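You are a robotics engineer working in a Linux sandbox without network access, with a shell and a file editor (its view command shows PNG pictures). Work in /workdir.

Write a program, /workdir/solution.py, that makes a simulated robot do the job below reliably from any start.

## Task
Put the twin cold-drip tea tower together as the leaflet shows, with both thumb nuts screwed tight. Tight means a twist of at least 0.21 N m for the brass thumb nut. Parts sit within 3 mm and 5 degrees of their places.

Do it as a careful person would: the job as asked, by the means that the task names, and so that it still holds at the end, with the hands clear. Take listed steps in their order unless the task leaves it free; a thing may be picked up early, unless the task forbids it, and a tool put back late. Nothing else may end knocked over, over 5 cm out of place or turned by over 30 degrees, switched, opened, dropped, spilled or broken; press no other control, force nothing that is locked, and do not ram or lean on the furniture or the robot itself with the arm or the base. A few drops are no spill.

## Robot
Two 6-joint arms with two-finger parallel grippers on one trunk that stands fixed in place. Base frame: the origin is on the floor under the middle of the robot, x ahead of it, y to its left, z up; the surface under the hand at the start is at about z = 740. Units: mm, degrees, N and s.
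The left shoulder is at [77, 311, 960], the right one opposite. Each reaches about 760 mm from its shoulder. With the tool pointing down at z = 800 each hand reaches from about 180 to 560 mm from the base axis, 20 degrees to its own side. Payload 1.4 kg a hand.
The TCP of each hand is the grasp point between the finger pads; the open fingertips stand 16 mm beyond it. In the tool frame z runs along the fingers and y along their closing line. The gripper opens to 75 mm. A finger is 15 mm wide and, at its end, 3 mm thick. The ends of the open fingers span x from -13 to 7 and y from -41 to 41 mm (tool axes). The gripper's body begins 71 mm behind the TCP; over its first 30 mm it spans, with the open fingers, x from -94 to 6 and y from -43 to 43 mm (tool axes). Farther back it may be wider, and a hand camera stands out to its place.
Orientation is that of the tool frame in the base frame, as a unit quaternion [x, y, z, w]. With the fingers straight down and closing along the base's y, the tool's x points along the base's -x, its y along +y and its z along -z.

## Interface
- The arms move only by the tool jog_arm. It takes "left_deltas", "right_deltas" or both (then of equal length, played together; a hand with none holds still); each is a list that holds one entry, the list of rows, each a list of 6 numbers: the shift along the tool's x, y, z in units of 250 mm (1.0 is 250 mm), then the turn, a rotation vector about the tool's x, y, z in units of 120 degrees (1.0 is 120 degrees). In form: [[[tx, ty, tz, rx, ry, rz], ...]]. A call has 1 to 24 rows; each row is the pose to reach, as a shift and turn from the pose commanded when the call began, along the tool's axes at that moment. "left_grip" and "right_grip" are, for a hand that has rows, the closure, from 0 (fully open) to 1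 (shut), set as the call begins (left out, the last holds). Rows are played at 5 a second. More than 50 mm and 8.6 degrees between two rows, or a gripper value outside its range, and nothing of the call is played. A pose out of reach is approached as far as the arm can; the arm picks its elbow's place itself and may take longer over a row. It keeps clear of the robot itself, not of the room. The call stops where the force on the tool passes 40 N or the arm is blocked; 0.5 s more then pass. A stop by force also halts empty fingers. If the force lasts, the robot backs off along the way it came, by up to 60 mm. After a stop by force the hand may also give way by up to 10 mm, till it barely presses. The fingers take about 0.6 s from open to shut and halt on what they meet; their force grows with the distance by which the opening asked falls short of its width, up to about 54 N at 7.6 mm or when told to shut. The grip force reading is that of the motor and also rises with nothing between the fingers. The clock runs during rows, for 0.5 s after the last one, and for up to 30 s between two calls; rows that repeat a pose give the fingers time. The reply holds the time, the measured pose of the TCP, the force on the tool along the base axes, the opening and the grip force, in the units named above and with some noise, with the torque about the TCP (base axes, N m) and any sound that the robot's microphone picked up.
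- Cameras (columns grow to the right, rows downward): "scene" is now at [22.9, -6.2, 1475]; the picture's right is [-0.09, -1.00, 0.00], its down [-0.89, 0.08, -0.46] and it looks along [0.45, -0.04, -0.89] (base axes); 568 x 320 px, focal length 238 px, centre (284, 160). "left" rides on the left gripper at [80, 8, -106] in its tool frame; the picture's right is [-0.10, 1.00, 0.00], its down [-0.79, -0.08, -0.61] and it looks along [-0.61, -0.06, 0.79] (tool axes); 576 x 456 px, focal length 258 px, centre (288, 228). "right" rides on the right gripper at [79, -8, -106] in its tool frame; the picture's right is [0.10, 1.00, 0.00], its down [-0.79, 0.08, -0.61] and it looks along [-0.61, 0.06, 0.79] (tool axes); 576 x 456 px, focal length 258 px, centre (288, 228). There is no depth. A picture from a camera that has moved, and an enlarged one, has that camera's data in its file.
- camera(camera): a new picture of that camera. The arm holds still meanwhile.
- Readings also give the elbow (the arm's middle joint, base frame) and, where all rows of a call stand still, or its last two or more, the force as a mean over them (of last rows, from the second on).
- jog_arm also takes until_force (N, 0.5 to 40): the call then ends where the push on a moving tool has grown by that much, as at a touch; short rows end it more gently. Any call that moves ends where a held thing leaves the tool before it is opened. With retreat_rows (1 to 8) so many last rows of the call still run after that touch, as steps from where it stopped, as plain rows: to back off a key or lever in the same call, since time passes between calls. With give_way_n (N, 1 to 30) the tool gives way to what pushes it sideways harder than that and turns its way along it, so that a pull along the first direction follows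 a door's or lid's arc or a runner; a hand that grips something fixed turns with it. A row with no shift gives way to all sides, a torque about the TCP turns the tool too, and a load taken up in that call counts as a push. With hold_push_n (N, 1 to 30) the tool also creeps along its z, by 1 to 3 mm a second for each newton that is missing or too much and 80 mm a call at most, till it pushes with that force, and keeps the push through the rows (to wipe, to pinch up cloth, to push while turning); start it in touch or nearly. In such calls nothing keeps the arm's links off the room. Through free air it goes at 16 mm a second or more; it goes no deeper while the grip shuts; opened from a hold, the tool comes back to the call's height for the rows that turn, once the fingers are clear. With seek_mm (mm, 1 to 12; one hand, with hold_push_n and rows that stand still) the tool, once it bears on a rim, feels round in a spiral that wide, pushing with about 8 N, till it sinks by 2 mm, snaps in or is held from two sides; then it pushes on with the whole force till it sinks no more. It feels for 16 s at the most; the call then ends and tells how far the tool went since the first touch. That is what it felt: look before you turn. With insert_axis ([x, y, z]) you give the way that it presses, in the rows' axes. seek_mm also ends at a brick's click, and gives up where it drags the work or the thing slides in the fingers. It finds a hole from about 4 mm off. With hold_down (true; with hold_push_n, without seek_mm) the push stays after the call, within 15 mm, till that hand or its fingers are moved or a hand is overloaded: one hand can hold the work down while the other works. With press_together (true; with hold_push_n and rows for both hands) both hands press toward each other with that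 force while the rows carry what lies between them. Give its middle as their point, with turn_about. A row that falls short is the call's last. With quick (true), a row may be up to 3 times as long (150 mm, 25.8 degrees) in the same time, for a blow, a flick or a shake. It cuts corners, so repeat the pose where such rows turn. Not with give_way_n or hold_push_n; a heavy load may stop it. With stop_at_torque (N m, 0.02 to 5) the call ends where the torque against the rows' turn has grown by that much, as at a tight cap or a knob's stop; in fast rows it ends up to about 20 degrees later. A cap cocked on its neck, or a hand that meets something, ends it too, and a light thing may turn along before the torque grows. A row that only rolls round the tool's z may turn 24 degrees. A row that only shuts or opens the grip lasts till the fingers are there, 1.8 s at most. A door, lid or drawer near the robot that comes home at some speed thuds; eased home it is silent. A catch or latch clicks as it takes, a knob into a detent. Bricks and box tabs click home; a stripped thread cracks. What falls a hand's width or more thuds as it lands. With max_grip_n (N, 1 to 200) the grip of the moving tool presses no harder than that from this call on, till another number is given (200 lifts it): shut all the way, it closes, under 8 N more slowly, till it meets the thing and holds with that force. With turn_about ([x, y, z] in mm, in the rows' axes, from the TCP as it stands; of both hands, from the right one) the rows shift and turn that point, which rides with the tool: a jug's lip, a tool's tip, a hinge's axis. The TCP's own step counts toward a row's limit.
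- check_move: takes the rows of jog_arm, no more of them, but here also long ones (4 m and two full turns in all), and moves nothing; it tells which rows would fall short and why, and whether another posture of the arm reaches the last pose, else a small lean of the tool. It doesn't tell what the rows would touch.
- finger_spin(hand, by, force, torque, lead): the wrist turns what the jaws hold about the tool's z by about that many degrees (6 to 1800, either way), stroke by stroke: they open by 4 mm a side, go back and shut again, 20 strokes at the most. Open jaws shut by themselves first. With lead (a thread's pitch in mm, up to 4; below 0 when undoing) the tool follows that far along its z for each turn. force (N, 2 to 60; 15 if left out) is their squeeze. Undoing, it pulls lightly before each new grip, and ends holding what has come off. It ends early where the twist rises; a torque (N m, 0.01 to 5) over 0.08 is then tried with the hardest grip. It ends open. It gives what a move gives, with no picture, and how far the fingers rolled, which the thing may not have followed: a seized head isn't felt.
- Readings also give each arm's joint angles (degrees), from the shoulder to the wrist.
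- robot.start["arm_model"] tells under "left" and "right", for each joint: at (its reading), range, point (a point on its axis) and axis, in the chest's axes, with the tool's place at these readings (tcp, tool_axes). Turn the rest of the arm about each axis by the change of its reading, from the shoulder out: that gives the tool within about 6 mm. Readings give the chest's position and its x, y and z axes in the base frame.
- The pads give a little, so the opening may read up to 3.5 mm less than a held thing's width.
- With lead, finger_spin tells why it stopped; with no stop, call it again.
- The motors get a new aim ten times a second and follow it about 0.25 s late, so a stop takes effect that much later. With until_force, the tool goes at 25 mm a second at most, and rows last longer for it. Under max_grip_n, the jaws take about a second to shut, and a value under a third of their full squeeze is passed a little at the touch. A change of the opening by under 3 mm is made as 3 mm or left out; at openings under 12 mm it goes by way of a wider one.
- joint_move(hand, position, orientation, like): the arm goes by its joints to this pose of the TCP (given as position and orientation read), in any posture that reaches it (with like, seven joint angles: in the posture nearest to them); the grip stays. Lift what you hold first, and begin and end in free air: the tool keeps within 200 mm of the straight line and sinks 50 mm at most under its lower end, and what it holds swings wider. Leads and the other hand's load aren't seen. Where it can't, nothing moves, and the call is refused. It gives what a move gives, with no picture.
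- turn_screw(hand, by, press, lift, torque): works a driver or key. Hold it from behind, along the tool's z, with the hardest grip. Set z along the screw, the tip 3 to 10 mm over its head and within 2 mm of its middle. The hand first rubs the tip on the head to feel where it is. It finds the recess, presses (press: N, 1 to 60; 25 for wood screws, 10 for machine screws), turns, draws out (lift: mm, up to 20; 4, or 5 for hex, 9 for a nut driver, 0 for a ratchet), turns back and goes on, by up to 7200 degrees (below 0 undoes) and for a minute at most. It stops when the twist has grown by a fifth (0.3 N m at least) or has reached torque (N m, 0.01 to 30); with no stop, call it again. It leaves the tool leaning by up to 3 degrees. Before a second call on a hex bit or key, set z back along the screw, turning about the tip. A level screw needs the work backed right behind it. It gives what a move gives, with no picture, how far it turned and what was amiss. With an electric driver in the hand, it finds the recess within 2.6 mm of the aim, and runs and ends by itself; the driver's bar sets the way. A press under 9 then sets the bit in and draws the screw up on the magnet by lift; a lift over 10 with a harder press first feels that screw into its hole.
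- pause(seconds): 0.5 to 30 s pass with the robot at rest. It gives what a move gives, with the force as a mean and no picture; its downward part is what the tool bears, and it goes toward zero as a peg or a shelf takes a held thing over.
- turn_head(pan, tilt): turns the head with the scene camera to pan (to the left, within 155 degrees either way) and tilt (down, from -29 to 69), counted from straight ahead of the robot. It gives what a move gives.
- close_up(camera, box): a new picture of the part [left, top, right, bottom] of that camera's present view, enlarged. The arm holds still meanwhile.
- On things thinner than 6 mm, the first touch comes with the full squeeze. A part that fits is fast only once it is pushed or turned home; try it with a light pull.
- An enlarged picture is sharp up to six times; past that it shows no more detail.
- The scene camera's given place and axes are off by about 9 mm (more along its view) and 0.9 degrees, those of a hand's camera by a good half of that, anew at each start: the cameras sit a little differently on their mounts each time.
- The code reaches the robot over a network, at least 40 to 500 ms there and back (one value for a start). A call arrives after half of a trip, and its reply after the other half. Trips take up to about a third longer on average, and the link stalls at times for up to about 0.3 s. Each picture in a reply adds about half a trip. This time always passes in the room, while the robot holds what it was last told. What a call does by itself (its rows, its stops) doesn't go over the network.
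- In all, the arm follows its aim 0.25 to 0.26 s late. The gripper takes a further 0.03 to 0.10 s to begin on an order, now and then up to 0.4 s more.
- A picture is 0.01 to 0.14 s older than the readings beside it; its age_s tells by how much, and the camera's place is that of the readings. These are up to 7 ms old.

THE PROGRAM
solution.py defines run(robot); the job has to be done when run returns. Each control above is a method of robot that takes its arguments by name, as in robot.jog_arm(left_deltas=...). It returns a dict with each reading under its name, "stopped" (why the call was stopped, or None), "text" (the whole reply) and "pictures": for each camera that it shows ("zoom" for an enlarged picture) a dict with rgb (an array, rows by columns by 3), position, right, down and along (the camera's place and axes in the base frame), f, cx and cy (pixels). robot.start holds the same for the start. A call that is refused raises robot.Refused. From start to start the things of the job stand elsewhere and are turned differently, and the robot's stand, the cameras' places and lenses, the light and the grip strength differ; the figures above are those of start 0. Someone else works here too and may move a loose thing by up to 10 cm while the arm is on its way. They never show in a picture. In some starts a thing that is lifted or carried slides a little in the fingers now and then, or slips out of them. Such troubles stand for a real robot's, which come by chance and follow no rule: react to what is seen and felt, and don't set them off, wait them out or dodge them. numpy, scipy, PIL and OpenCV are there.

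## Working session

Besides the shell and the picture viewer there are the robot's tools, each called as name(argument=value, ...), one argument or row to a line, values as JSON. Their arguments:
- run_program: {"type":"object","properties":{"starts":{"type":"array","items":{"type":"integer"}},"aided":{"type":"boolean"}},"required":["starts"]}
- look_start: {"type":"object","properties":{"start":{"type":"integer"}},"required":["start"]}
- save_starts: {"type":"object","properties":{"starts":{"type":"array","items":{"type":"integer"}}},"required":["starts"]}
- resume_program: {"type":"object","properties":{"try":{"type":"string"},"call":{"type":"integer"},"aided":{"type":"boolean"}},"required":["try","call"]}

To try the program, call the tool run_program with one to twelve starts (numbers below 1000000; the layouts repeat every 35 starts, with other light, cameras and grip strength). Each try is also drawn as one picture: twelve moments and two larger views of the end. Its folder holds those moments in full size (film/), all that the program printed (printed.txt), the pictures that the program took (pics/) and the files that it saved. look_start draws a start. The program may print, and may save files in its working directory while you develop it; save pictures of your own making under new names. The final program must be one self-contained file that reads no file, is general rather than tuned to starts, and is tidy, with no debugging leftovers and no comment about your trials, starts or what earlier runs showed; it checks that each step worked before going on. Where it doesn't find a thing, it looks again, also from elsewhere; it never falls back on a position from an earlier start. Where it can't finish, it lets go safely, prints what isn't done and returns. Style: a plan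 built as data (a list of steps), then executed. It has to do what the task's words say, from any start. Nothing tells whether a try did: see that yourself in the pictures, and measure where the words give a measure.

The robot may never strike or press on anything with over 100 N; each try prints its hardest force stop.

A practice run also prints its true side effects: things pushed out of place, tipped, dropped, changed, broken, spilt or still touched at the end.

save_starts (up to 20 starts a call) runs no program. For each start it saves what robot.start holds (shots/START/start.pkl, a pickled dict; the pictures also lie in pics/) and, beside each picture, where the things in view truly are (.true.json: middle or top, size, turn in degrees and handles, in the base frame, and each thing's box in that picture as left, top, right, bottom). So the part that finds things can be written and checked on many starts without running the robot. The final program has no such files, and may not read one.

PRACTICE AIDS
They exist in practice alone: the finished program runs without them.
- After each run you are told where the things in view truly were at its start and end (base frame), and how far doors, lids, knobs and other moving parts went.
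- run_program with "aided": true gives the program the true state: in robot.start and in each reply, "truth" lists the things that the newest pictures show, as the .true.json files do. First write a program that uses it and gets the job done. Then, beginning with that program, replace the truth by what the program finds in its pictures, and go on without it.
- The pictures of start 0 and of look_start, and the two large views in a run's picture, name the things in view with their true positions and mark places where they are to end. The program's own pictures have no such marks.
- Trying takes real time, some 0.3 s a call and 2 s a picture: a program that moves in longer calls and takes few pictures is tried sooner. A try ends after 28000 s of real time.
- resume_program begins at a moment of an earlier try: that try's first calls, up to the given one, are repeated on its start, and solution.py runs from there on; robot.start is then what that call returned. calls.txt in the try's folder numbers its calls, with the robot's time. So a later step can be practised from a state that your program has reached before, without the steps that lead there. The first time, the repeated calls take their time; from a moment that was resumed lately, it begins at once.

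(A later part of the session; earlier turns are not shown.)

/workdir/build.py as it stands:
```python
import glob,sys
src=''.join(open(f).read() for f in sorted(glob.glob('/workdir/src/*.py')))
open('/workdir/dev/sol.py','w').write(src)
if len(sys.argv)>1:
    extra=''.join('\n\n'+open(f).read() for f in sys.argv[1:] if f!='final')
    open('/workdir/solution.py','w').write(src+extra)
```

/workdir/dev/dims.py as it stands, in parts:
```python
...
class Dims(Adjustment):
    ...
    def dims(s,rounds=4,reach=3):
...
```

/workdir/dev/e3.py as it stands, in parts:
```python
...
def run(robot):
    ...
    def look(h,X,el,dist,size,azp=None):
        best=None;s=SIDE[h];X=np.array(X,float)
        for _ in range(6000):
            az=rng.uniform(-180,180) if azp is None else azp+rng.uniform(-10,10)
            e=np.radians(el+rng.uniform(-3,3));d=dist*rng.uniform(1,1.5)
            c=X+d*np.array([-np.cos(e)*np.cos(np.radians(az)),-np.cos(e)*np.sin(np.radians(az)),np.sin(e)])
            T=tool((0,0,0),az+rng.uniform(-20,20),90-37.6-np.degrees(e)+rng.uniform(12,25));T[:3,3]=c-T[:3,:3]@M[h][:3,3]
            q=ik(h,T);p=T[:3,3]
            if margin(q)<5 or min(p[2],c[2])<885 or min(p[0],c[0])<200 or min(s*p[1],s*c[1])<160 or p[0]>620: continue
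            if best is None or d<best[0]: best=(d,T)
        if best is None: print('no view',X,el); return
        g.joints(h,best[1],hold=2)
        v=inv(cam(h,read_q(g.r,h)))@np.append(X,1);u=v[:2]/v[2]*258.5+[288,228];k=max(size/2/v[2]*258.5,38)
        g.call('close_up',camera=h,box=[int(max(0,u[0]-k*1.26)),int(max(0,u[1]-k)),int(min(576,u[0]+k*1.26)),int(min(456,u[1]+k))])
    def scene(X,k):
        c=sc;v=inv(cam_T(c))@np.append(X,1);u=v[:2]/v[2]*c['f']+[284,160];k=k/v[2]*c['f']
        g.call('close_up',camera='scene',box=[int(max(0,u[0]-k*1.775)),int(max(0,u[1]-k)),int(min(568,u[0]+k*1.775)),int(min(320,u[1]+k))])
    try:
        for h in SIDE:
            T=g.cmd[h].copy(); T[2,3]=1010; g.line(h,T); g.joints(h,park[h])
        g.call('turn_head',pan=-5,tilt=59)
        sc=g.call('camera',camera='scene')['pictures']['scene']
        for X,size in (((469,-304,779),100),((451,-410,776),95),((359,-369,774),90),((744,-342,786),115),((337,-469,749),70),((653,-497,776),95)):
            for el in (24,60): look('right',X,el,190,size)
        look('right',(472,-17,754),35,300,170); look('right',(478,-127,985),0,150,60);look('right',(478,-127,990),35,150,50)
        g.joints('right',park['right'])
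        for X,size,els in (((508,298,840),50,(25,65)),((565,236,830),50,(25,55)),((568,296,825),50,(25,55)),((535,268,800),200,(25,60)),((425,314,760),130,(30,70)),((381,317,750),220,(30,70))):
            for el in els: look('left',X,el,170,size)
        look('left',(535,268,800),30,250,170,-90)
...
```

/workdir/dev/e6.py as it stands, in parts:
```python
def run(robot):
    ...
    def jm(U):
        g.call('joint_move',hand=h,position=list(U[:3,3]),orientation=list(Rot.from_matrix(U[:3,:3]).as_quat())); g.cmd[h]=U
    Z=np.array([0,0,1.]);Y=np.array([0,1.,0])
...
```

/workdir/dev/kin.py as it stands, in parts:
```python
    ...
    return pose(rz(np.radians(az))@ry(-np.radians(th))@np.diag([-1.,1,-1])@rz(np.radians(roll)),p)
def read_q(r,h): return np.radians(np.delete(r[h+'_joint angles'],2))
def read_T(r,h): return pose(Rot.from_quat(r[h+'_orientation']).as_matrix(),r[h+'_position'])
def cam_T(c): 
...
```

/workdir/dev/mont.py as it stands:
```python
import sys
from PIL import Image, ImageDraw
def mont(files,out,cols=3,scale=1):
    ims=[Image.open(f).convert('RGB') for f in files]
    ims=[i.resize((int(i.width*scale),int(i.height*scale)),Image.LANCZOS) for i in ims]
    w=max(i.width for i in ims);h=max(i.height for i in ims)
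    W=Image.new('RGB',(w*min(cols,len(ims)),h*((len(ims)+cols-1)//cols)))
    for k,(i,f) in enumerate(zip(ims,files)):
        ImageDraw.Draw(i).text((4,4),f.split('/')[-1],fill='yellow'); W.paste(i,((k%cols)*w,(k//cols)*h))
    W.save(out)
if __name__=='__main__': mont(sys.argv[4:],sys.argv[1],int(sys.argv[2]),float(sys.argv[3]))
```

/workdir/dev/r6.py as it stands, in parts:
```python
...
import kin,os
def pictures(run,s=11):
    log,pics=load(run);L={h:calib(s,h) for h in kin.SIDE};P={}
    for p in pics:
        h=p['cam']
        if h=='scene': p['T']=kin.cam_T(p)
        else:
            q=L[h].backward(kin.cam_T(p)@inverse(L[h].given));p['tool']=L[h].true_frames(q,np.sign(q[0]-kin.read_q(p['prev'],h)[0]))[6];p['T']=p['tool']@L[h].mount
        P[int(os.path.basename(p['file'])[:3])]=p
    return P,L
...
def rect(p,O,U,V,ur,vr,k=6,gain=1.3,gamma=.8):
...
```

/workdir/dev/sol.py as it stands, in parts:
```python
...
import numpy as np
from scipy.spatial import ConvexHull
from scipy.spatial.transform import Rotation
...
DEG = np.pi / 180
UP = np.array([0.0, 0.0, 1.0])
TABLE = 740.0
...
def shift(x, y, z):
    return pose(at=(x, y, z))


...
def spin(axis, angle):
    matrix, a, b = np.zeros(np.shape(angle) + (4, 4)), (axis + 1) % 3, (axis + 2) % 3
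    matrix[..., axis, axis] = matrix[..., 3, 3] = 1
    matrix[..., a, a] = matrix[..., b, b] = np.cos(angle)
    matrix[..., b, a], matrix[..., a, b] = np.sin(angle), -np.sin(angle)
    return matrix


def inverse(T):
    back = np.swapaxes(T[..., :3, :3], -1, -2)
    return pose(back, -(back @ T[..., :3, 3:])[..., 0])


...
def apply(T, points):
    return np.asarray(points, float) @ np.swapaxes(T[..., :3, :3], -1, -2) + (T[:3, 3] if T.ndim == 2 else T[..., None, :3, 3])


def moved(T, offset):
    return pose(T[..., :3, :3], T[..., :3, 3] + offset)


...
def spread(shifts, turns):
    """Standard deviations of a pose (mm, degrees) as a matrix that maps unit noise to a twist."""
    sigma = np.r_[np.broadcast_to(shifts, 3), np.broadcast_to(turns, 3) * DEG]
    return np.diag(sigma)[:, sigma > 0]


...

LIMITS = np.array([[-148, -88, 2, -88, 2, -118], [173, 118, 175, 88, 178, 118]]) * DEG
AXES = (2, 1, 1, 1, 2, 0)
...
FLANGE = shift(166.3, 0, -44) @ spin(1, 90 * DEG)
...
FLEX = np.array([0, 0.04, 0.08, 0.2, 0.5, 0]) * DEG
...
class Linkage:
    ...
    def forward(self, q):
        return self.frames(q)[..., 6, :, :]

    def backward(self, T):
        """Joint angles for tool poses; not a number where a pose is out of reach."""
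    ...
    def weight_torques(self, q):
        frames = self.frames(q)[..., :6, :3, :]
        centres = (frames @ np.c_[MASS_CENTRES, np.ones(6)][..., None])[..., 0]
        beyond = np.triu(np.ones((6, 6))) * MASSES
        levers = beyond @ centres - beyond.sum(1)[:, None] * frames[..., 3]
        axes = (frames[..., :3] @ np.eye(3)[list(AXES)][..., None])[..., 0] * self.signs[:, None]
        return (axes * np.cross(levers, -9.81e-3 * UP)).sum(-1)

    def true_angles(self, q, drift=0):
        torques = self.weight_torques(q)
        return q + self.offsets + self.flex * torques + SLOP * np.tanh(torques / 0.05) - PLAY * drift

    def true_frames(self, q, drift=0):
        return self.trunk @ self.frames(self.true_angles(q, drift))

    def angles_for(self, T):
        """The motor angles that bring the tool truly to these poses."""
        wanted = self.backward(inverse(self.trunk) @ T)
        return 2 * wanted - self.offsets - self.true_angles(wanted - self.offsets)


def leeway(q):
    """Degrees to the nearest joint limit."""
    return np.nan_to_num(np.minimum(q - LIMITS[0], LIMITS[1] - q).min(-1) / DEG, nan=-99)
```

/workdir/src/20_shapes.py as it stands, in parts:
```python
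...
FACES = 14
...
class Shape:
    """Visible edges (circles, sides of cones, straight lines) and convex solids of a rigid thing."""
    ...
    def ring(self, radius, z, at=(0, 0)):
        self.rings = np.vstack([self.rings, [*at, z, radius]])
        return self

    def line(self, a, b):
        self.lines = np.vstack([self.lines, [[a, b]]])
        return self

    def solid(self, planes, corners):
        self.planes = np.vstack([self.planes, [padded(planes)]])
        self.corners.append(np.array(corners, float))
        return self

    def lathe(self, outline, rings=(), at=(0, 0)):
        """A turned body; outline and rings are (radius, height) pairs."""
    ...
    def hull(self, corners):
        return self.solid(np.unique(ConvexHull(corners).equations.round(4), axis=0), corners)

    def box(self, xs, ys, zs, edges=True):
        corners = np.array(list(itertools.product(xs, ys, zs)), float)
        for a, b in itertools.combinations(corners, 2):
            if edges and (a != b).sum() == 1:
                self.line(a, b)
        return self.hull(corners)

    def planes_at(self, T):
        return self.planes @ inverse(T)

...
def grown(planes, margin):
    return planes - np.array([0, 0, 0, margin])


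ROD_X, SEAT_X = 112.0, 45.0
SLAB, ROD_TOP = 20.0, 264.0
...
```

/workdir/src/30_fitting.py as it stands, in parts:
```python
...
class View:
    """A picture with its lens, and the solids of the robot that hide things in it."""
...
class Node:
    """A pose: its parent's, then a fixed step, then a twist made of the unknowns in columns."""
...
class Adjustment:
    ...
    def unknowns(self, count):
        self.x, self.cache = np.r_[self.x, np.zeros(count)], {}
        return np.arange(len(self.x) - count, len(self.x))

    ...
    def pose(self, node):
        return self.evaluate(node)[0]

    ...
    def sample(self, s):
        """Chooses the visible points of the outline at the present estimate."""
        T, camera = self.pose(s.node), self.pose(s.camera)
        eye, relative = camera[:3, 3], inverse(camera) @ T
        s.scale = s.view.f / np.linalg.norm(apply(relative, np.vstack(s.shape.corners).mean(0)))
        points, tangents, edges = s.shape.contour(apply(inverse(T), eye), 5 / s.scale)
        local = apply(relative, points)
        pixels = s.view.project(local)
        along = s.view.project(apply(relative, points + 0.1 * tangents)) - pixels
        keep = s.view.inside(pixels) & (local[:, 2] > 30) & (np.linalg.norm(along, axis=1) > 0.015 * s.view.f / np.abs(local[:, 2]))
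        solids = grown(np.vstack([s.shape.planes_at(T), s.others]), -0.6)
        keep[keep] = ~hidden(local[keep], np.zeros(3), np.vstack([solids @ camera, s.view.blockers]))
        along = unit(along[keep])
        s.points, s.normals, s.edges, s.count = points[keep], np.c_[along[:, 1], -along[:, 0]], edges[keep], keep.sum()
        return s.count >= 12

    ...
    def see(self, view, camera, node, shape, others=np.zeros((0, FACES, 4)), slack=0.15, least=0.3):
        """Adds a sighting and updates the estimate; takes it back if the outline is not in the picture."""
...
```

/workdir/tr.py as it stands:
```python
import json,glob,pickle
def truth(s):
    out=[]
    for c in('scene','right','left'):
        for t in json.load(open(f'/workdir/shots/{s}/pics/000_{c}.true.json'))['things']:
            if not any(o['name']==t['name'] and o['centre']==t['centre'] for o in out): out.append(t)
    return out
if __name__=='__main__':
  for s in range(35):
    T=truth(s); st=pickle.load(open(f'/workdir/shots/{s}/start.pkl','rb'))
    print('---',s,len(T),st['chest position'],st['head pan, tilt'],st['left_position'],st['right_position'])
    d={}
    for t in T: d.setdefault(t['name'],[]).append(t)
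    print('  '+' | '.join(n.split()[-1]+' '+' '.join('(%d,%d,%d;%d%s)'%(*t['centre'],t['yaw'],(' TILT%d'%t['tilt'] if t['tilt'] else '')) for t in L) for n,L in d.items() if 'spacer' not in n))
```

View /tmp/a.png

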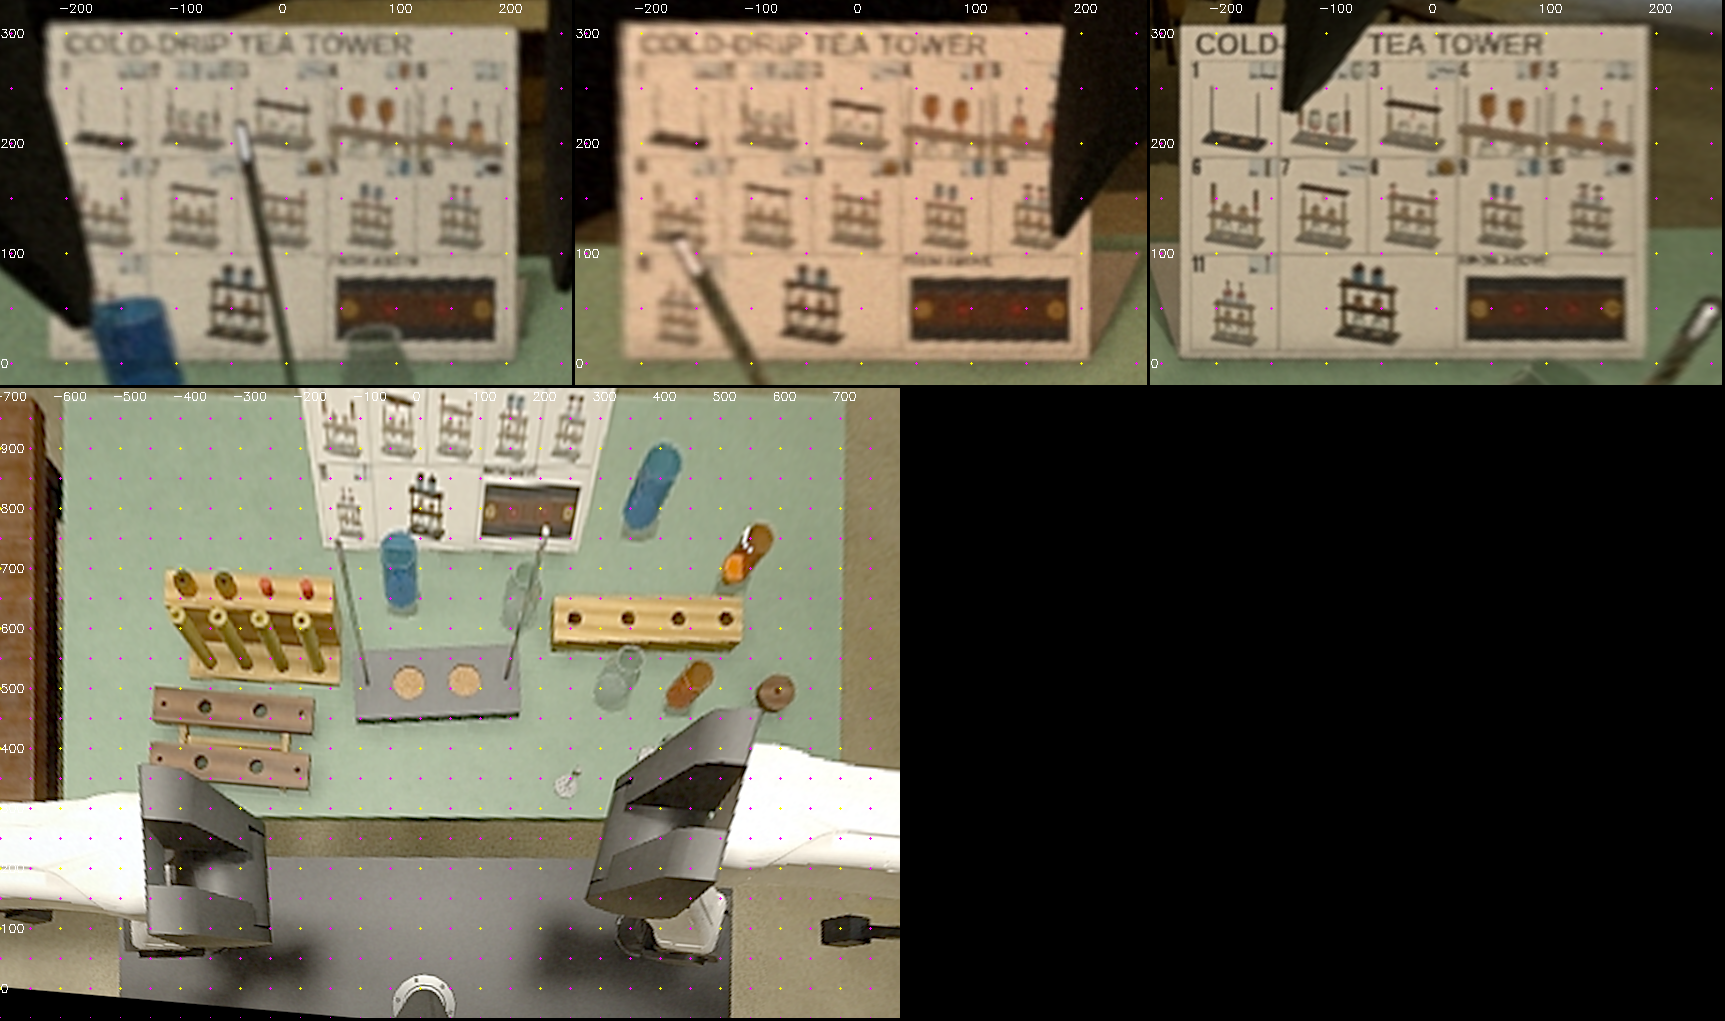

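```bash
cd /workdir
python3 - <<'E'
s=open('src/20_shapes.py').read()
i=s.index('ROD_X, SEAT_X')
s=s[:i]
s=s.replace('''    def planes_at(self, T):''','''    def skin(self, step):
        """Points about a step apart on the surface."""
        points = []
        for corners in self.corners:
            for a, b, c in corners[ConvexHull(corners).simplices]:
                n = int(2 * max(np.linalg.norm(b - a), np.linalg.norm(c - a), np.linalg.norm(c - b)) / step) + 1
                points += [a + (b - a) * i / n + (c - a) * j / n for i in range(n + 1) for j in range(n + 1 - i)]
        points = np.vstack(self.corners + [points])
        free, kept = np.ones(len(points), bool), []
        while free.any():
            kept.append(points[free.argmax()])
            free &= np.linalg.norm(points - kept[-1], axis=1) > 0.8 * step
        return np.array(kept)

    def planes_at(self, T):''')
s+='''ROD_X, SEAT_X, SLAB, ROD_TOP = 112.2, 45.0, 20.0, 264.0
SIDES = (-1, 1)


def base_shape():
    shape = Shape().box((-135, 135), (-55, 55), (0, SLAB))
    for side in SIDES:
        shape.lathe([(3.9, SLAB), (3.9, ROD_TOP - 2), (3.1, ROD_TOP)], [(3.0, ROD_TOP)], (side * ROD_X, 0))
        shape.ring(25.6, SLAB, (side * SEAT_X, 0))
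    return shape


def shelf_shape():
    shape = Shape().box((-130, 130), (-28, 28), (0, 12))
    for side, z in itertools.product(SIDES, (0, 12)):
        shape.ring(4.2, z, (side * ROD_X, 0)).ring(11.15, z, (side * SEAT_X, 0))
    return shape


def vessel_shape(radius, height, wall):
    outline = [(7.6, 0), (10.5, 5), (10.5, 22), (radius, 22), (radius, height)]
    return Shape().lathe(outline, [(7.6, 0), (radius, 22), (radius, height), (radius - wall, height)])


def leaflet_shape():
    corners = [(-212, 2, 3), (212, 2, 3), (212, 155, 265), (-212, 155, 265)]
    shape = Shape().hull(np.array(corners + [(-212, 175, 0), (212, 175, 0)], float))
    for k in range(4):
        shape.line(corners[k - 1], corners[k])
    return shape


SHAPES = {
    "base": base_shape(),
    "shelf": shelf_shape(),
    "spacer": Shape().lathe([(11.92, 0), (11.92, 100)], [(11.92, 0), (11.92, 100), (5.9, 0), (5.9, 100)]),
    "flask": Shape().lathe([(25.2, 0), (29, 9), (29, 50), (20, 70), (21, 79)], [(25.2, 0), (21, 79), (17.9, 79)]),
    "chamber": vessel_shape(23, 72, 3),
    "tank": vessel_shape(28, 92, 2),
    "filter": Shape().lathe([(18.5, 1.4), (18.5, 5), (2, 5), (2, 52), (6.45, 52), (6.45, 66.5), (5, 68)],
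                            [(18.5, 1.4), (18.5, 5), (6.45, 52), (5, 68)]),
    "lid": Shape().lathe([(24.5, 0), (24.5, 6.5), (28.5, 6.5), (28.5, 19)], [(28.5, 6.5), (28.5, 19), (5.4, 19)]),
    "nut": Shape().lathe([(14.7, 0), (14.7, 16)], [(14.7, 0), (14.7, 16), (4.1, 0), (4.1, 16)]),
    "needle": Shape().lathe([(2, 0), (2, 77), (8.8, 77), (8.8, 93), (7.3, 95)], [(8.8, 77), (7.3, 95)]),
    "caddy": Shape().box((-125, 125), (-25, 85), (0, 8)).box((-125, 125), (35, 85), (8, 80)),
    "rack": Shape().box((-148, 148), (-35, 35), (0, 28)),
    "leaflet": leaflet_shape(),
}


class Thing:
    def __init__(self, shape, T, kind=None):
        self.shape, self.T, self.kind, self.placed = shape, T, kind, False

    def planes(self):
        return self.shape.planes_at(self.T)

    def corners(self):
        return apply(self.T, np.vstack(self.shape.corners))

    def centre(self):
        return apply(self.T, self.shape.centre())


def planes_of(things):
    return np.vstack([np.zeros((0, FACES, 4))] + [thing.planes() for thing in things])
'''
s=s.replace('''    def skin(self, step):''','''    def centre(self):
        corners = np.vstack(self.corners)
        return (corners.min(0) + corners.max(0)) / 2

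    def skin(self, step):''')
open('src/20_shapes.py','w').write(s)
s=open('src/30_fitting.py').read()
s=s.replace("np.vstack(s.shape.corners).mean(0)","s.shape.centre()")
open('src/30_fitting.py','w').write(s)
s=open('src/40_arm.py').read()
s=s.replace("LIMITS = np.array([[-148, -88, 2, -88, 2, -118], [173, 118, 175, 88, 178, 118]]) * DEG","LIMITS = np.array([[-148, -88, 24, -88, 6, -118], [173, 118, 175, 88, 174, 118]]) * DEG")
s+='''

def finger_shape(side):
    """A finger in the tool frame with the gripper shut. Sections are (z, least x, most x, thickness)."""
    sections = [(16, -8, 5, 3), (-12, -26, 5, 9), (-40, -58, 4, 20), (-58, -92, 4, 32), (-71, -92, 4, 32)]
    shape = Shape()
    for pair in zip(sections, sections[1:]):
        shape.hull(np.array([(x, side * y, z) for z, x0, x1, thick in pair for x in (x0, x1) for y in (0, thick)], float))
    return shape


def hand_shape(side):
    eye = np.array([80, 8 * side, -106])
    cube = np.array(list(itertools.product((-1, 1), repeat=3)), float)
    shape = Shape().box((-94, 6), (-43, 43), (-90, -71)).box((-88, -14), (-30, 30), (-150, -90))
    shape.hull(apply(moved(spin(1, -38 * DEG), eye), 12 * cube - (0, 0, 13)))
    return shape.box((-14, 80), np.array([-6, 6]) + eye[1], (-122, -110))


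LINK_SHAPES = {
    1: Shape().box((-40, 40), (-45, 45), (-30, 300)),
    2: Shape().box((-35, 270), (-42, 42), (20, 98)),
    3: Shape().box((-30, 105), (-35, 35), (-35, 75)),
    4: Shape().box((-35, 40), (-32, 32), (-32, 32)),
}
TRUNK = [Thing(shape, np.eye(4)) for shape in (
    Shape().box((-200, 152), (-402, 402), (870, 895)), Shape().box((-60, 45), (-50, 50), (0, 1440)))]
'''
open('src/40_arm.py','w').write(s)
E
cat > src/50_rig.py <<'E'


# ---------------------------------------------------------------------------- hands and cameras

FULL_WIDTH = 75.0
PARKED = np.array([-100, -10, 105, 80, 90, 0]) * DEG
ROW_SHIFT, ROW_TURN = 44.0, 7.8 * DEG


class Trouble(Exception):
    """Something did not work as meant."""


class Blocked(Trouble):
    """A move was stopped."""


def camera_pose(picture):
    u, _, v = np.linalg.svd(np.transpose([picture["right"], picture["down"], picture["along"]]))
    return pose(u @ v, picture["position"])


class Hand(Linkage):
    """One arm: what its motors read, what they were last told, and what it holds."""

    def __init__(self, name, start):
        super().__init__(1 if name == "left" else -1)
        self.name, self.q, self.aim, self.drift, self.held, self.grip = name, None, None, 0, None, None
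        self.note(start)
        self.aim, self.in_step = self.q, False
        self.lens, self.eye_error = start["pictures"][name], np.eye(4)
        self.mount = inverse(self.forward(self.q)) @ camera_pose(self.lens)
        self.body, self.fingers = hand_shape(self.side), [finger_shape(side) for side in SIDES]
        self.finger_skins = [finger.skin(8) for finger in self.fingers]
        self.skins = [(link, shape.skin(32), 14) for link, shape in LINK_SHAPES.items()] + [(6, self.body.skin(15), 4)]

    def note(self, reply):
        T = pose(Rotation.from_quat(reply[self.name + "_orientation"]).as_matrix(), reply[self.name + "_position"])
        q = self.backward(T)
        if np.isnan(q).any():
            q = np.delete(reply[self.name + "_joint angles"], 2) * DEG
        if self.q is not None and abs(q[0] - self.q[0]) > 0.06 * DEG:
            self.drift = np.sign(self.aim[0] - q[0])
        self.q, self.width = q, reply[self.name + "_width"]

    def tool(self):
        return self.true_frames(self.q, self.drift)[6]

    def eye(self):
        return self.tool() @ self.mount @ self.eye_error

    def parts(self):
        frames = self.true_frames(self.q, self.drift)
        return ([Thing(shape, frames[link]) for link, shape in LINK_SHAPES.items()] + [Thing(self.body, frames[6])]
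                + [Thing(finger, frames[6] @ shift(0, side * self.width / 2, 0)) for side, finger in zip(SIDES, self.fingers)])

    def points(self, q, width, load=None):
        """Points on the arm's surface at each posture, and the extra room that each is to be given."""
        frames = self.true_frames(q).astype(np.float32)
        skins = self.skins + [(6, skin + (0, side * width / 2, 0), 0) for side, skin in zip(SIDES, self.finger_skins)]
        if load is not None:
            skins = skins + [(6, load, 0)]
        points = np.concatenate([apply(frames[:, link], skin).astype(np.float32) for link, skin, _ in skins], 1)
        return points, np.concatenate([np.full(len(skin), room, np.float32) for _, skin, room in skins])


def clearance(points, extra, things, enough=30):
    """For each set of points, its least distance from the things and the table, up to what is enough."""
    gaps = np.minimum(points[..., 2] - TABLE - extra, enough)
    flat, flat_gaps, flat_extra = points.reshape(-1, 3), gaps.reshape(-1), np.tile(extra, len(points))
    x, y, z = np.ascontiguousarray(flat.T)
    for thing in things:
        corners = thing.corners()
        low, high = corners.min(0) - enough - 14, corners.max(0) + enough + 14
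        near = np.flatnonzero((z < high[2]) & (y > low[1]) & (y < high[1]) & (x > low[0]) & (x < high[0]))
        if len(near):
            planes, local = thing.planes().astype(np.float32), flat[near].T
            depth = np.min([(solid[:, :3] @ local + solid[:, 3:]).max(0) for solid in planes], 0)
            flat_gaps[near] = np.minimum(flat_gaps[near], depth - flat_extra[near])
    return gaps.min(1)


class Rig:
    """The robot's controls, in calibrated terms, and the things known to be around it."""

    def __init__(self, robot):
        self.robot, self.things, self.random = robot, [], np.random.default_rng(0)
        self.hands = [Hand(name, robot.start) for name in ("left", "right")]
        self.head_lens, self.head_error = robot.start["pictures"]["scene"], np.eye(4)

    def call(self, control, **arguments):
        try:
            reply = getattr(self.robot, control)(**arguments)
        except self.robot.Refused as refusal:
            raise Trouble(f"{control} was refused: {refusal}") from None
        if "left_position" in reply:
            for hand in self.hands:
                hand.note(reply)
                if hand.held:
                    hand.held.T = hand.tool() @ hand.grip
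        return reply

    def play(self, hand, postures, opening=None, **options):
        """Plays one row for each posture. The opening, in mm, is set as the first row begins."""
        for first in range(0, len(postures), 24):
            part = np.array(postures[first:first + 24])
            steps = inverse(hand.forward(hand.aim)) @ hand.forward(part)
            rows = np.c_[steps[:, :3, 3] / 250, Rotation.from_matrix(steps[:, :3, :3]).as_rotvec() / (120 * DEG)]
            if opening is not None:
                options[hand.name + "_grip"] = float(np.clip(1 - opening / FULL_WIDTH, 0, 1))
            before, hand.aim = hand.aim, part[-1]
            try:
                reply = self.call("jog_arm", **{hand.name + "_deltas": [rows.tolist()]}, **options)
            except Trouble:
                hand.aim = before
                raise
            if reply["stopped"]:
                hand.aim, hand.in_step = hand.q, False
                raise Blocked(reply["stopped"])
        return reply

    def catch_up(self, hand, q):
        """Gives the arm a known aim close by, after a stop has left its aim unknown."""
        T, hand.aim = hand.forward(q), q
        self.call("joint_move", hand=hand.name, position=T[:3, 3].tolist(),
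                  orientation=Rotation.from_matrix(T[:3, :3]).as_quat().tolist())
        hand.in_step = True

    def rows_along(self, hand, way):
        """Postures for rows that follow a dense way and ease off at both of its ends."""
        poses = hand.forward(way)
        steps = inverse(poses[:-1]) @ poses[1:]
        effort = np.maximum(np.linalg.norm(steps[:, :3, 3], axis=1) / ROW_SHIFT,
                            Rotation.from_matrix(steps[:, :3, :3]).magnitude() / ROW_TURN)
        effort = np.r_[0, np.cumsum(np.maximum(effort, np.abs(np.diff(way, axis=0)).max(1) / (12 * DEG)) + 1e-9)]
        count = int(effort[-1]) + 3
        speeds = np.minimum(1, 0.35 * np.minimum(np.arange(count) + 1, count - np.arange(count)))
        marks = np.cumsum(speeds) / speeds.sum() * effort[-1]
        return np.transpose([np.interp(marks, effort, angles) for angles in way.T])

    def swing(self, hand, corners, opening=None):
        """Moves through the postures, straight in joint angles."""
        corners = [hand.aim] + list(corners)
        legs = [self.rows_along(hand, np.linspace(a, b, 30)) for a, b in zip(corners, corners[1:])]
        return self.play(hand, np.vstack(legs), opening)

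    def obstacles(self, hand, but=()):
        other = self.hands[hand is self.hands[0]]
        return [t for t in self.things if t is not hand.held and t not in but] + TRUNK + other.parts()

    def room(self, hand, q, width, obstacles, load=None, enough=30):
        """Clearance at each posture; far below zero where a posture is beyond the joints' range."""
        gaps, good = np.full(len(q), -99.0), np.flatnonzero(leeway(q) > 0)
        for first in range(0, len(good), 200):
            chunk = good[first:first + 200]
            gaps[chunk] = clearance(*hand.points(q[chunk], width, load), obstacles, enough)
        return gaps

    def route(self, hand, goal, width, margin=30):
        """Postures that lead to the goal with room to spare; near a tight end less room will do."""
        obstacles = self.obstacles(hand)
        load = apply(hand.grip, hand.held.shape.skin(12)) if hand.held else None
        ends = np.clip([hand.aim, goal], LIMITS[0] + 1e-3, LIMITS[1] - 1e-3)
        end_rooms, end_places = self.room(hand, ends, width, obstacles, load, margin), hand.forward(ends)[:, :3, 3]

        def free(a, b):
            way = np.linspace(a, b, int(np.abs(b - a).max() / (2 * DEG)) + 3)
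            away = np.linalg.norm(hand.forward(way)[:, None, :3, 3] - end_places, axis=2)
            needed = np.minimum((end_rooms - 2 + 0.25 * np.maximum(away - 20, 0)).min(1), margin - 1)
            return all((self.room(hand, way[k::4], width, obstacles, load, margin) >= needed[k::4]).all() for k in (2, 0, 1, 3))

        if free(*ends):
            return [goal]
        tools = hand.true_frames(ends)[:, 6]
        offsets = [[0, 0, up] - back * T[:3, 2] for T in tools for up in (0, 50, 110, 180, 260) for back in (0, 50, 110)]
        vias = np.vstack([hand.angles_for(moved(np.repeat(tools, 15, 0), offsets)),
                          ends.mean(0) + self.random.normal(size=(150, 6)) * (np.abs(ends[1] - ends[0]) / 2 + 25 * DEG), [PARKED]])
        nodes = np.vstack([ends, vias[self.room(hand, vias, width, obstacles, load, margin) >= min(margin - 1, end_rooms.min())]])
        lengths = np.abs((nodes[:, None] - nodes) * (1.3, 1.3, 1, 0.8, 0.7, 0.6)).max(2) + 0.25
        lengths[0, 1] = lengths[1, 0] = np.inf
        proven = set()
        for _ in range(250):
            before = dijkstra(lengths, indices=1, return_predecessors=True)[1]
            if before[0] < 0:
                break
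            chain = [0]
            while chain[-1] != 1:
                chain.append(before[chain[-1]])
            for a, b in zip(chain, chain[1:]):
                if (a, b) not in proven and not free(nodes[a], nodes[b]):
                    lengths[a, b] = lengths[b, a] = np.inf
                    break
                proven.add((a, b))
            else:
                return list(nodes[chain[1:-1]]) + [goal]
        if margin > 12:
            return self.route(hand, goal, width, margin / 2)
        raise Trouble(f"no free way for the {hand.name} arm")

    def travel(self, hand, goal, opening=None, margin=30):
        if np.abs(goal - hand.aim).max() > 0.1 * DEG or opening is not None:
            self.swing(hand, self.route(hand, goal, max(hand.width, opening or 0), margin), opening)
        if not hand.in_step:
            self.catch_up(hand, goal)

    def turn_head(self, pan, tilt):
        self.call("turn_head", pan=pan, tilt=tilt)
        self.head_lens = self.call("camera", camera="scene")["pictures"]["scene"]

    def eye(self, hand):
        """Pose of a hand's camera, or of the head's for no hand."""
        return hand.eye() if hand else camera_pose(self.head_lens) @ self.head_error

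    def pixels(self, hand, points):
        lens, local = hand.lens if hand else self.head_lens, apply(inverse(self.eye(hand)), points)
        return local[:, :2] / np.maximum(local[:, 2:], 1) * lens["f"] + (lens["cx"], lens["cy"])

    def snap(self, hand, box):
        return self.call("close_up", camera=hand.name if hand else "scene", box=[int(v) for v in box])["pictures"]["zoom"]

    def look(self, hand, points=None, border=8):
        """A view from a hand's camera or the head's, enlarged so that the points fill it."""
        size = np.array((hand.lens if hand else self.head_lens)["rgb"].shape[1::-1])
        pixels = np.array([(0, 0), size]) if points is None else np.clip(self.pixels(hand, points), 0, size)
        span = size * np.clip(((np.ptp(pixels, axis=0) + 2 * border) / size).max(), 1 / 6, 1)
        low = np.clip((pixels.min(0) + pixels.max(0) - span) / 2, 0, size - span)
        picture = self.snap(hand, np.r_[low, low + span].round())
        return self.view(hand, picture["rgb"], picture["f"], (picture["cx"], picture["cy"]), camera_pose(picture))

    def view(self, hand, rgb, f, centre, given, turn=np.eye(4)):
        parts = [part for h in self.hands for part in h.parts()]
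        blockers = grown(planes_of(parts), 2 if hand else 4) @ self.eye(hand) @ turn
        view = View(rgb, f, centre, blockers[blockers[..., 3].max(1) > 0])
        view.hand, view.given, view.turn, view.stances = hand, given, turn, {h: (tuple(h.q), h.drift) for h in self.hands}
        return view


class Fit(Adjustment):
    """An adjustment whose cameras ride on the robot, before or after its calibration."""

    def __init__(self, rig, calibrated=True):
        super().__init__()
        self.rig, self.tools, self.cameras, self.arms = rig, {}, {}, {}
        self.head = self.node(np.eye(4), spread(0.6, 0.05) if calibrated else spread((7, 7, 11), 0.8))
        for hand in rig.hands:
            root = self.node(hand.trunk @ hand.links[0], spread(0.3, 0.02) if calibrated else spread((12, 4, 4), (0.3, 0.7, 0)))
            eye = self.node(hand.eye_error, spread(0.35, 0.05) if calibrated else spread(2.8, 0.45))
            joints = np.full(6, 0.04) if calibrated else np.array([1.0, 0.4, 0.8, 2.8, 1.5, 1.9])
            self.arms[hand] = root, eye, self.unknowns(6), self.unknowns(6), joints * DEG, FLEX * (0 if calibrated else 0.3)

    def tool(self, hand, view):
        key = hand, view.stances[hand]
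        if key not in self.tools:
            root, _, offsets, flexes, offset_sigmas, flex_sigmas = self.arms[hand]
            q, noise = np.array(key[1][0]), self.unknowns(6)
            node, torques = Node(root, inverse(hand.links[0])), hand.weight_torques(q)
            for j, step in enumerate(hand.steps(hand.true_angles(q, key[1][1]))):
                basis = np.outer(np.eye(6)[3 + AXES[j]] * hand.signs[j], [offset_sigmas[j], flex_sigmas[j] * torques[j], 0.06 * DEG])
                node = Node(node, step, np.array([offsets[j], flexes[j], noise[j]]), basis)
            self.tools[key] = Node(node, FLANGE)
        return self.tools[key]

    def camera(self, view):
        if view not in self.cameras:
            if view.hand:
                mount = Node(self.tool(view.hand, view), inverse(view.hand.forward(np.array(view.stances[view.hand][0]))) @ view.given)
                error = self.arms[view.hand][1]
                node = Node(mount, error.step, error.columns, error.basis)
            else:
                node = Node(None, view.given @ self.rig.head_error, self.head.columns, self.head.basis)
            self.cameras[view] = Node(node, view.turn)
        return self.cameras[view]

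    def spot(self, view, thing, node, **options):
        others = planes_of(t for t in self.rig.things if t is not thing)
        return self.see(view, self.camera(view), node, thing.shape, others, **options)

    def adopt(self):
        """Makes the estimate the robot's calibration."""
        self.rig.head_error = self.rig.head_error @ self.pose(self.head)
        for hand, (root, eye, offsets, flexes, offset_sigmas, flex_sigmas) in self.arms.items():
            hand.trunk, hand.eye_error = self.pose(root) @ inverse(hand.links[0]), self.pose(eye)
            hand.offsets, hand.flex = hand.offsets + offset_sigmas * self.x[offsets], hand.flex + flex_sigmas * self.x[flexes]
E
sed -i 's/^from scipy.spatial import ConvexHull/from scipy.sparse.csgraph import dijkstra\nfrom scipy.spatial import ConvexHull/' src/10_geometry.py
cat > src/60_survey.py <<'E'


# ---------------------------------------------------------------------------- finding things

FIELD = (130, 900), (-780, 620)
MAP_STEP = 1.2


def overhead(rig, xs=FIELD[0], ys=FIELD[1], zoom=3.0):
    """The head's view of a part of the table, put together from close-ups and turned to look straight down."""
    eye, size = rig.eye(None), np.array(rig.head_lens["rgb"].shape[1::-1])
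    down = pose([[0, -1, 0], [-1, 0, 0], [0, 0, -1]], eye[:3, 3])
    f = (eye[2, 3] - TABLE) / MAP_STEP
    corners = np.array(list(itertools.product(xs, ys, [TABLE])))
    local = apply(inverse(down), corners)[:, :2] / MAP_STEP
    centre, extent = -local.min(0), np.ptp(local, axis=0).astype(int)
    rays = (inverse(eye) @ down)[:3, :3] @ np.array([[1, 0, 0.5 - centre[0]], [0, 1, 0.5 - centre[1]], [0, 0, f]])
    pixels = np.clip(rig.pixels(None, corners), 0, size)
    low, high, span = pixels.min(0), pixels.max(0), np.round(size / zoom)
    starts = [np.clip(np.linspace(a, b - s, int(np.ceil((b - a - 2) / (s - 2)))) if b - a > s else [(a + b - s) / 2], 0, n - s)
              for a, b, s, n in zip(low, high, span, size)]
    rgb = np.zeros((extent[1], extent[0], 3), np.uint8)
    for corner in itertools.product(*starts):
        tile = rig.snap(None, np.r_[np.floor(corner), np.floor(corner) + span])
        lens = np.array([[tile["f"], 0, tile["cx"] - 0.5], [0, tile["f"], tile["cy"] - 0.5], [0, 0, 1]])
        cv2.warpPerspective(np.ascontiguousarray(tile["rgb"]), lens @ rays, tuple(extent), rgb,
                            cv2.INTER_LINEAR | cv2.WARP_INVERSE_MAP, cv2.BORDER_TRANSPARENT)
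    return rig.view(None, rgb, f, centre, camera_pose(rig.head_lens), inverse(eye) @ down)


def clear_the_view(rig):
    """Parks both arms before anything is known about the table, high above whatever stands on it."""
    for hand in rig.hands:
        lifted = hand.backward(moved(hand.forward(hand.q), 15 * UP))
        rig.catch_up(hand, lifted if leeway(lifted) > 0 else hand.q)
        rig.swing(hand, [np.r_[min(hand.q[0], 0), PARKED[1:]], PARKED], FULL_WIDTH)
    rig.turn_head(-5, 59)
E
cat > dev/harness.py <<'E'
import pickle,time,os,builtins,sys,traceback
sys.path[:0]=['/workdir/dev','/workdir']
np.set_printoptions(precision=2,suppress=True,linewidth=200)
_f=open('out.txt','w');T0=time.time();cv2.setNumThreads(1)
def print(*a): builtins.print(*a,file=_f,flush=True)
class Spy:
    def __init__(s,robot): s.r=robot;s.start=robot.start;s.Refused=robot.Refused;s.log=[('start',{},s.strip(robot.start))]
    def strip(s,r):
        d=dict(r); d['pictures']={k:{a:b for a,b in v.items() if a!='rgb'} for k,v in r.get('pictures',{}).items()}; return d
    def __getattr__(s,name):
        def f(**kw):
            r=getattr(s.r,name)(**kw);s.log.append((name,kw,s.strip(r)))
            if r.get('stopped'): print('   STOP',len(s.log)-1,name,r['stopped'])
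            return r
        return f
    def save(s): pickle.dump(s.log,open('log.pkl','wb'))
E
cat > dev/x1.py <<'E'
def run(robot):
    spy=Spy(robot);rig=Rig(spy)
    try:
        clear_the_view(rig);v=overhead(rig);cv2.imwrite('map.png',v.rgb[:,:,::-1])
        pickle.dump(dict(f=v.f,centre=v.centre+.5,given=v.given,turn=v.turn),open('map.pkl','wb'));print(time.time()-T0,len(spy.log))
    finally: spy.save()
E
python3 build.py dev/harness.py dev/x1.py; cat > t.py <<'E'
import sys,pickle,time;sys.path.insert(0,'dev')
from sol import *
from tr import truth
np.set_printoptions(precision=1,suppress=True,linewidth=170)
for s in range(35):
    r=pickle.load(open(f'shots/{s}/start.pkl','rb'));t=time.time()
    class R: start=r
    g=Rig(R);b=[x for x in truth(s) if 'base' in x['name']][0];base=Thing(SHAPES['base'],shift(*b['centre'][:2],740)@spin(2,b['yaw']*DEG));o=[]
    for h in g.hands:
        l=h.backward(moved(h.forward(h.q),15*UP));m=np.r_[min(h.q[0],0),PARKED[1:]]
        o+=[h.q[0]/DEG,leeway(l)]+[g.room(h,np.linspace(a,c,20),75,[base],enough=200).min() for a,c in((h.q,h.q),(l,m),(m,PARKED))]
    print(s,np.array(o),round(time.time()-t,2))
print([len(x[1]) for x in h.skins],len(h.finger_skins[0]),h.forward(PARKED))
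E
python3 t.py
```

```text
0 [-33.2  12.9 172.9 169.6 169.6  18.9   9.5  82.7  92.1 169.6] 0.48
1 [-51.3  -2.9 173.7 -99.  169.6  47.    7.4  63.6  50.  169.6] 0.5
2 [ 14.3  12.1  82.7  82.7 169.6 -28.4  11.6 172.1 169.6 169.6] 0.48
3 [-35.   12.5 164.4 164.5 164.5 -31.7  12.2 142.8 142.8 144.9] 0.46
4 [-42.4   6.  173.4 169.6 169.6  33.3   8.8  22.9  33.1 162.2] 0.46
5 [-34.9  12.4 172.6 169.6 169.6  29.9  10.3  12.1  21.1 146.9] 0.46
6 [-29.6   0.7 172.3 169.6 169.6  28.6  10.9   9.3  14.  110.9] 0.46
7 [  8.8  12.   37.   37.2  80.9 -18.5  12.2 171.7 169.6 169.6] 0.46
8 [-36.9  -2.1 172.8 -99.  169.6  29.2  10.1  21.9  29.2  90.9] 0.46
9 [-45.1  12.4 172.8 169.6 169.6 -22.1  12.3 171.9 169.6 169.6] 0.45
10 [-28.2  12.  171.8 169.6 169.6  24.5   5.2  15.1  19.2  46.9] 0.46
11 [-38.1  12.3 173.  169.6 169.6 -28.2   7.2 172.5 169.6 169.6] 0.46
12 [-27.3  11.6 171.9 169.6 169.6 -39.3  -0.2 172.8 -99.  169.6] 0.46
13 [ 41.3  -1.7  29.1 -99.  169.6  15.3  10.8  19.5  24.8 117.5] 0.46
14 [-29.9   2.3 172.5 169.6 169.6  11.9   7.9  13.5  13.   46.1] 0.46
15 [-35.   11.8 172.1 169.6 169.6  30.2  10.2  44.5  44.2 100.2] 0.46
16 [ 30.6  10.1  22.3  28.6 169.6  17.6  10.7  21.7   9.   60.8] 0.46
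17 [-41.8  12.2 173.  169.6 169.6 -25.    5.  172.1 169.6 169.6] 0.46
18 [-36.6   2.7 172.7 169.6 169.6 -30.   12.1 172.1 169.6 169.6] 0.46
19 [-31.5  12.3 172.2 169.6 169.6  26.2  -1.6  95.5 -99.  169.6] 0.46
20 [-25.8  12.4 172.3 169.6 169.6 -40.6   1.  172.9 169.6 169.6] 0.47
21 [ 14.7  11.1  66.7  66.7 148.4 -25.6   2.7 152.  151.7 163.2] 0.52
22 [-47.2   2.4 152.9 152.6 149.6  43.9   9.5  27.    9.3 160.9] 0.46
23 [-35.3  12.4 172.6 169.6 169.6  41.2   1.1  54.8  61.1 169.6] 0.46
24 [ 29.9  10.6  15.4  25.6 163.4 -31.6  11.9 172.3 169.6 169.6] 0.46
25 [-30.7   6.2 172.7 169.6 169.6  30.5   4.5  12.3  17.5 159.5] 0.46
26 [-36.8  11.9 172.4 169.6 169.6  30.4  10.2  70.9  69.8 156.7] 0.47
27 [  7.9  12.2  64.8  64.6  99.1  46.8   7.5  86.9  86.8 169.6] 0.47
28 [ 27.5   1.3 118.3 118.2 169.6 -27.4   5.2 172.4 169.6 169.6] 0.46
29 [-25.    7.1 172.2 169.6 169.6  13.8   3.7  74.4  74.4 144. ] 0.46
30 [ 14.5  11.1  73.6  73.6 160.2 -21.6  12.2 171.8 169.6 169.6] 0.47
31 [ 12.1   8.4  24.8  32.5 140.6  42.7   4.1 111.9 113.9 169.6] 0.47
32 [-30.8  12.1 172.1 169.6 169.6  18.5   9.4  28.4  39.4 120. ] 0.46
33 [-35.6   5.2 172.8 169.6 169.6 -30.8  12.2 156.1 156.  149.6] 0.46
34 [-42.   12.1 159.2 149.6 149.6 -25.   12.1 171.6 169.6 169.6] 0.46
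[134, 116, 69, 31, 242] 313 [[   0.2    1.    -0.    25.2]
 [   1.    -0.2   -0.1 -497.5]
 [  -0.1    0.    -1.  1015.2]
 [   0.     0.     0.     1. ]]
```

```bash
cd /workdir; python3 - <<'E'
s=open('src/60_survey.py').read()
s=s.replace('''        lifted = hand.backward(moved(hand.forward(hand.q), 15 * UP))
        rig.catch_up(hand, lifted if leeway(lifted) > 0 else hand.q)
        rig.swing(hand, [np.r_[min(hand.q[0], 0), PARKED[1:]], PARKED], FULL_WIDTH)
''','''        lifted = hand.q - np.array([0, 22, 0, 0, 0, 0]) * DEG
        rig.catch_up(hand, hand.q)
        rig.swing(hand, [lifted, np.r_[min(lifted[0], -35 * DEG), lifted[1:]], PARKED], FULL_WIDTH)
''')
open('src/60_survey.py','w').write(s)
E
python3 build.py dev/harness.py dev/x1.py
```

```text
(no output)
```

run_program(
  starts=[0,3],
)

```text
start 0: the program ran to its end; ended at 18 s after 15 calls; force stops 0; side effects: none; picture: runs/010_start0/film.png
truly, at the start (base frame, mm): slate tower base middle [440.0, -2.0, 872.0], turned -40.0 degrees; walnut shelf middle [234.0, 265.0, 758.0], turned -85.0 degrees; walnut shelf middle [324.0, 273.0, 758.0], turned -85.0 degrees; bamboo spacer middle [451.0, 358.0, 798.0], turned -82.0 degrees; bamboo spacer middle [467.0, 239.0, 798.0], turned -82.0 degrees; glass flask middle [250.0, -71.0, 779.0], turned -9.0 degrees; amber leaf chamber middle [662.0, -458.0, 776.0], turned -46.0 degrees; steel filter middle [360.0, -232.0, 774.0], turned 120.0 degrees; blue water tank middle [647.0, -367.0, 786.0], turned 55.0 degrees; walnut lid middle [248.0, -352.0, 749.0], turned 17.0 degrees; drip needle middle [526.0, 247.0, 790.0], turned -82.0 degrees; bamboo spacer middle [459.0, 299.0, 798.0], turned -82.0 degrees; bamboo spacer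 middle [474.0, 180.0, 798.0], turned -82.0 degrees; glass flask middle [372.0, -522.0, 779.0], turned 97.0 degrees; amber leaf chamber middle [489.0, -510.0, 776.0], turned 68.0 degrees; steel filter middle [264.0, -204.0, 774.0], turned 105.0 degrees
truly, at the end (base frame, mm): slate tower base middle [440.0, -2.0, 872.0], turned -40.0 degrees; walnut shelf middle [234.0, 265.0, 758.0], turned -85.0 degrees; walnut shelf middle [324.0, 273.0, 758.0], turned -85.0 degrees; bamboo spacer middle [451.0, 358.0, 798.0], turned -82.0 degrees; bamboo spacer middle [467.0, 239.0, 798.0], turned -82.0 degrees; glass flask middle [250.0, -71.0, 779.0], turned -9.0 degrees; amber leaf chamber middle [662.0, -458.0, 776.0], turned -46.0 degrees; steel filter middle [360.0, -232.0, 774.0], turned 120.0 degrees; blue water tank middle [647.0, -367.0, 786.0], turned 55.0 degrees; walnut lid middle [248.0, -352.0, 749.0], turned 17.0 degrees; drip needle middle [526.0, 247.0, 790.0], turned -82.0 degrees; bamboo spacer middle [459.0, 299.0, 798.0], turned -82.0 degrees; bamboo spacer middle [474.0, 180.0, 798.0], turned -82.0 degrees; glass flask middle [372.0, -522.0, 779.0], turned 97.0 degrees; amber leaf chamber middle [489.0, -510.0, 776.0], turned 68.0 degrees; steel filter middle [264.0, -204.0, 774.0], turned 105.0 degrees

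start 3: the program ran to its end; ended at 19 s after 12 calls; force stops 0; side effects: none; picture: runs/010_start3/film.png
truly, at the start (base frame, mm): slate tower base middle [247.0, -32.0, 872.0], turned -78.0 degrees; walnut shelf middle [223.0, 289.0, 758.0], turned -79.0 degrees; walnut shelf middle [311.0, 306.0, 758.0], turned -79.0 degrees; bamboo spacer middle [424.0, 252.0, 798.0], turned -84.0 degrees; bamboo spacer middle [436.0, 133.0, 798.0], turned -84.0 degrees; glass flask middle [295.0, -236.0, 779.0], turned 100.0 degrees; amber leaf chamber middle [398.0, -605.0, 763.0], turned 0.0 degrees; steel filter middle [191.0, -216.0, 774.0], turned -122.0 degrees; blue water tank middle [481.0, -61.0, 786.0], turned -66.0 degrees; walnut lid middle [181.0, -424.0, 749.0], turned 169.0 degrees; drip needle middle [495.0, 139.0, 790.0], turned -84.0 degrees; bamboo spacer middle [430.0, 193.0, 798.0], turned -84.0 degrees; bamboo spacer middle [442.0, 73.0, 798.0], turned -84.0 degrees; glass flask middle [594.0, -482.0, 779.0], turned -105.0 degrees; amber leaf chamber middle [499.0, -400.0, 776.0], turned -95.0 degrees; steel filter middle [282.0, -472.0, 774.0], turned -101.0 degrees
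truly, at the end (base frame, mm): slate tower base middle [247.0, -32.0, 872.0], turned -78.0 degrees; walnut shelf middle [223.0, 289.0, 758.0], turned -79.0 degrees; walnut shelf middle [311.0, 306.0, 758.0], turned -79.0 degrees; bamboo spacer middle [424.0, 252.0, 798.0], turned -84.0 degrees; bamboo spacer middle [436.0, 133.0, 798.0], turned -84.0 degrees; glass flask middle [295.0, -236.0, 779.0], turned 100.0 degrees; amber leaf chamber middle [398.0, -605.0, 763.0], turned 0.0 degrees; steel filter middle [191.0, -216.0, 774.0], turned -122.0 degrees; blue water tank middle [481.0, -61.0, 786.0], turned -66.0 degrees; walnut lid middle [181.0, -424.0, 749.0], turned 169.0 degrees; drip needle middle [495.0, 139.0, 790.0], turned -84.0 degrees; bamboo spacer middle [430.0, 193.0, 798.0], turned -84.0 degrees; bamboo spacer middle [442.0, 73.0, 798.0], turned -84.0 degrees; glass flask middle [594.0, -482.0, 779.0], turned -105.0 degrees; amber leaf chamber middle [499.0, -400.0, 776.0], turned -95.0 degrees; steel filter middle [282.0, -472.0, 774.0], turned -101.0 degrees
```

```bash
cd /workdir; cat runs/010_start*/out.txt; python3 dev/mont.py /tmp/a.png 1 1.2 runs/010_start0/map.png runs/010_start3/map.png
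```

```text
14.166102170944214 16
13.929820775985718 13
```

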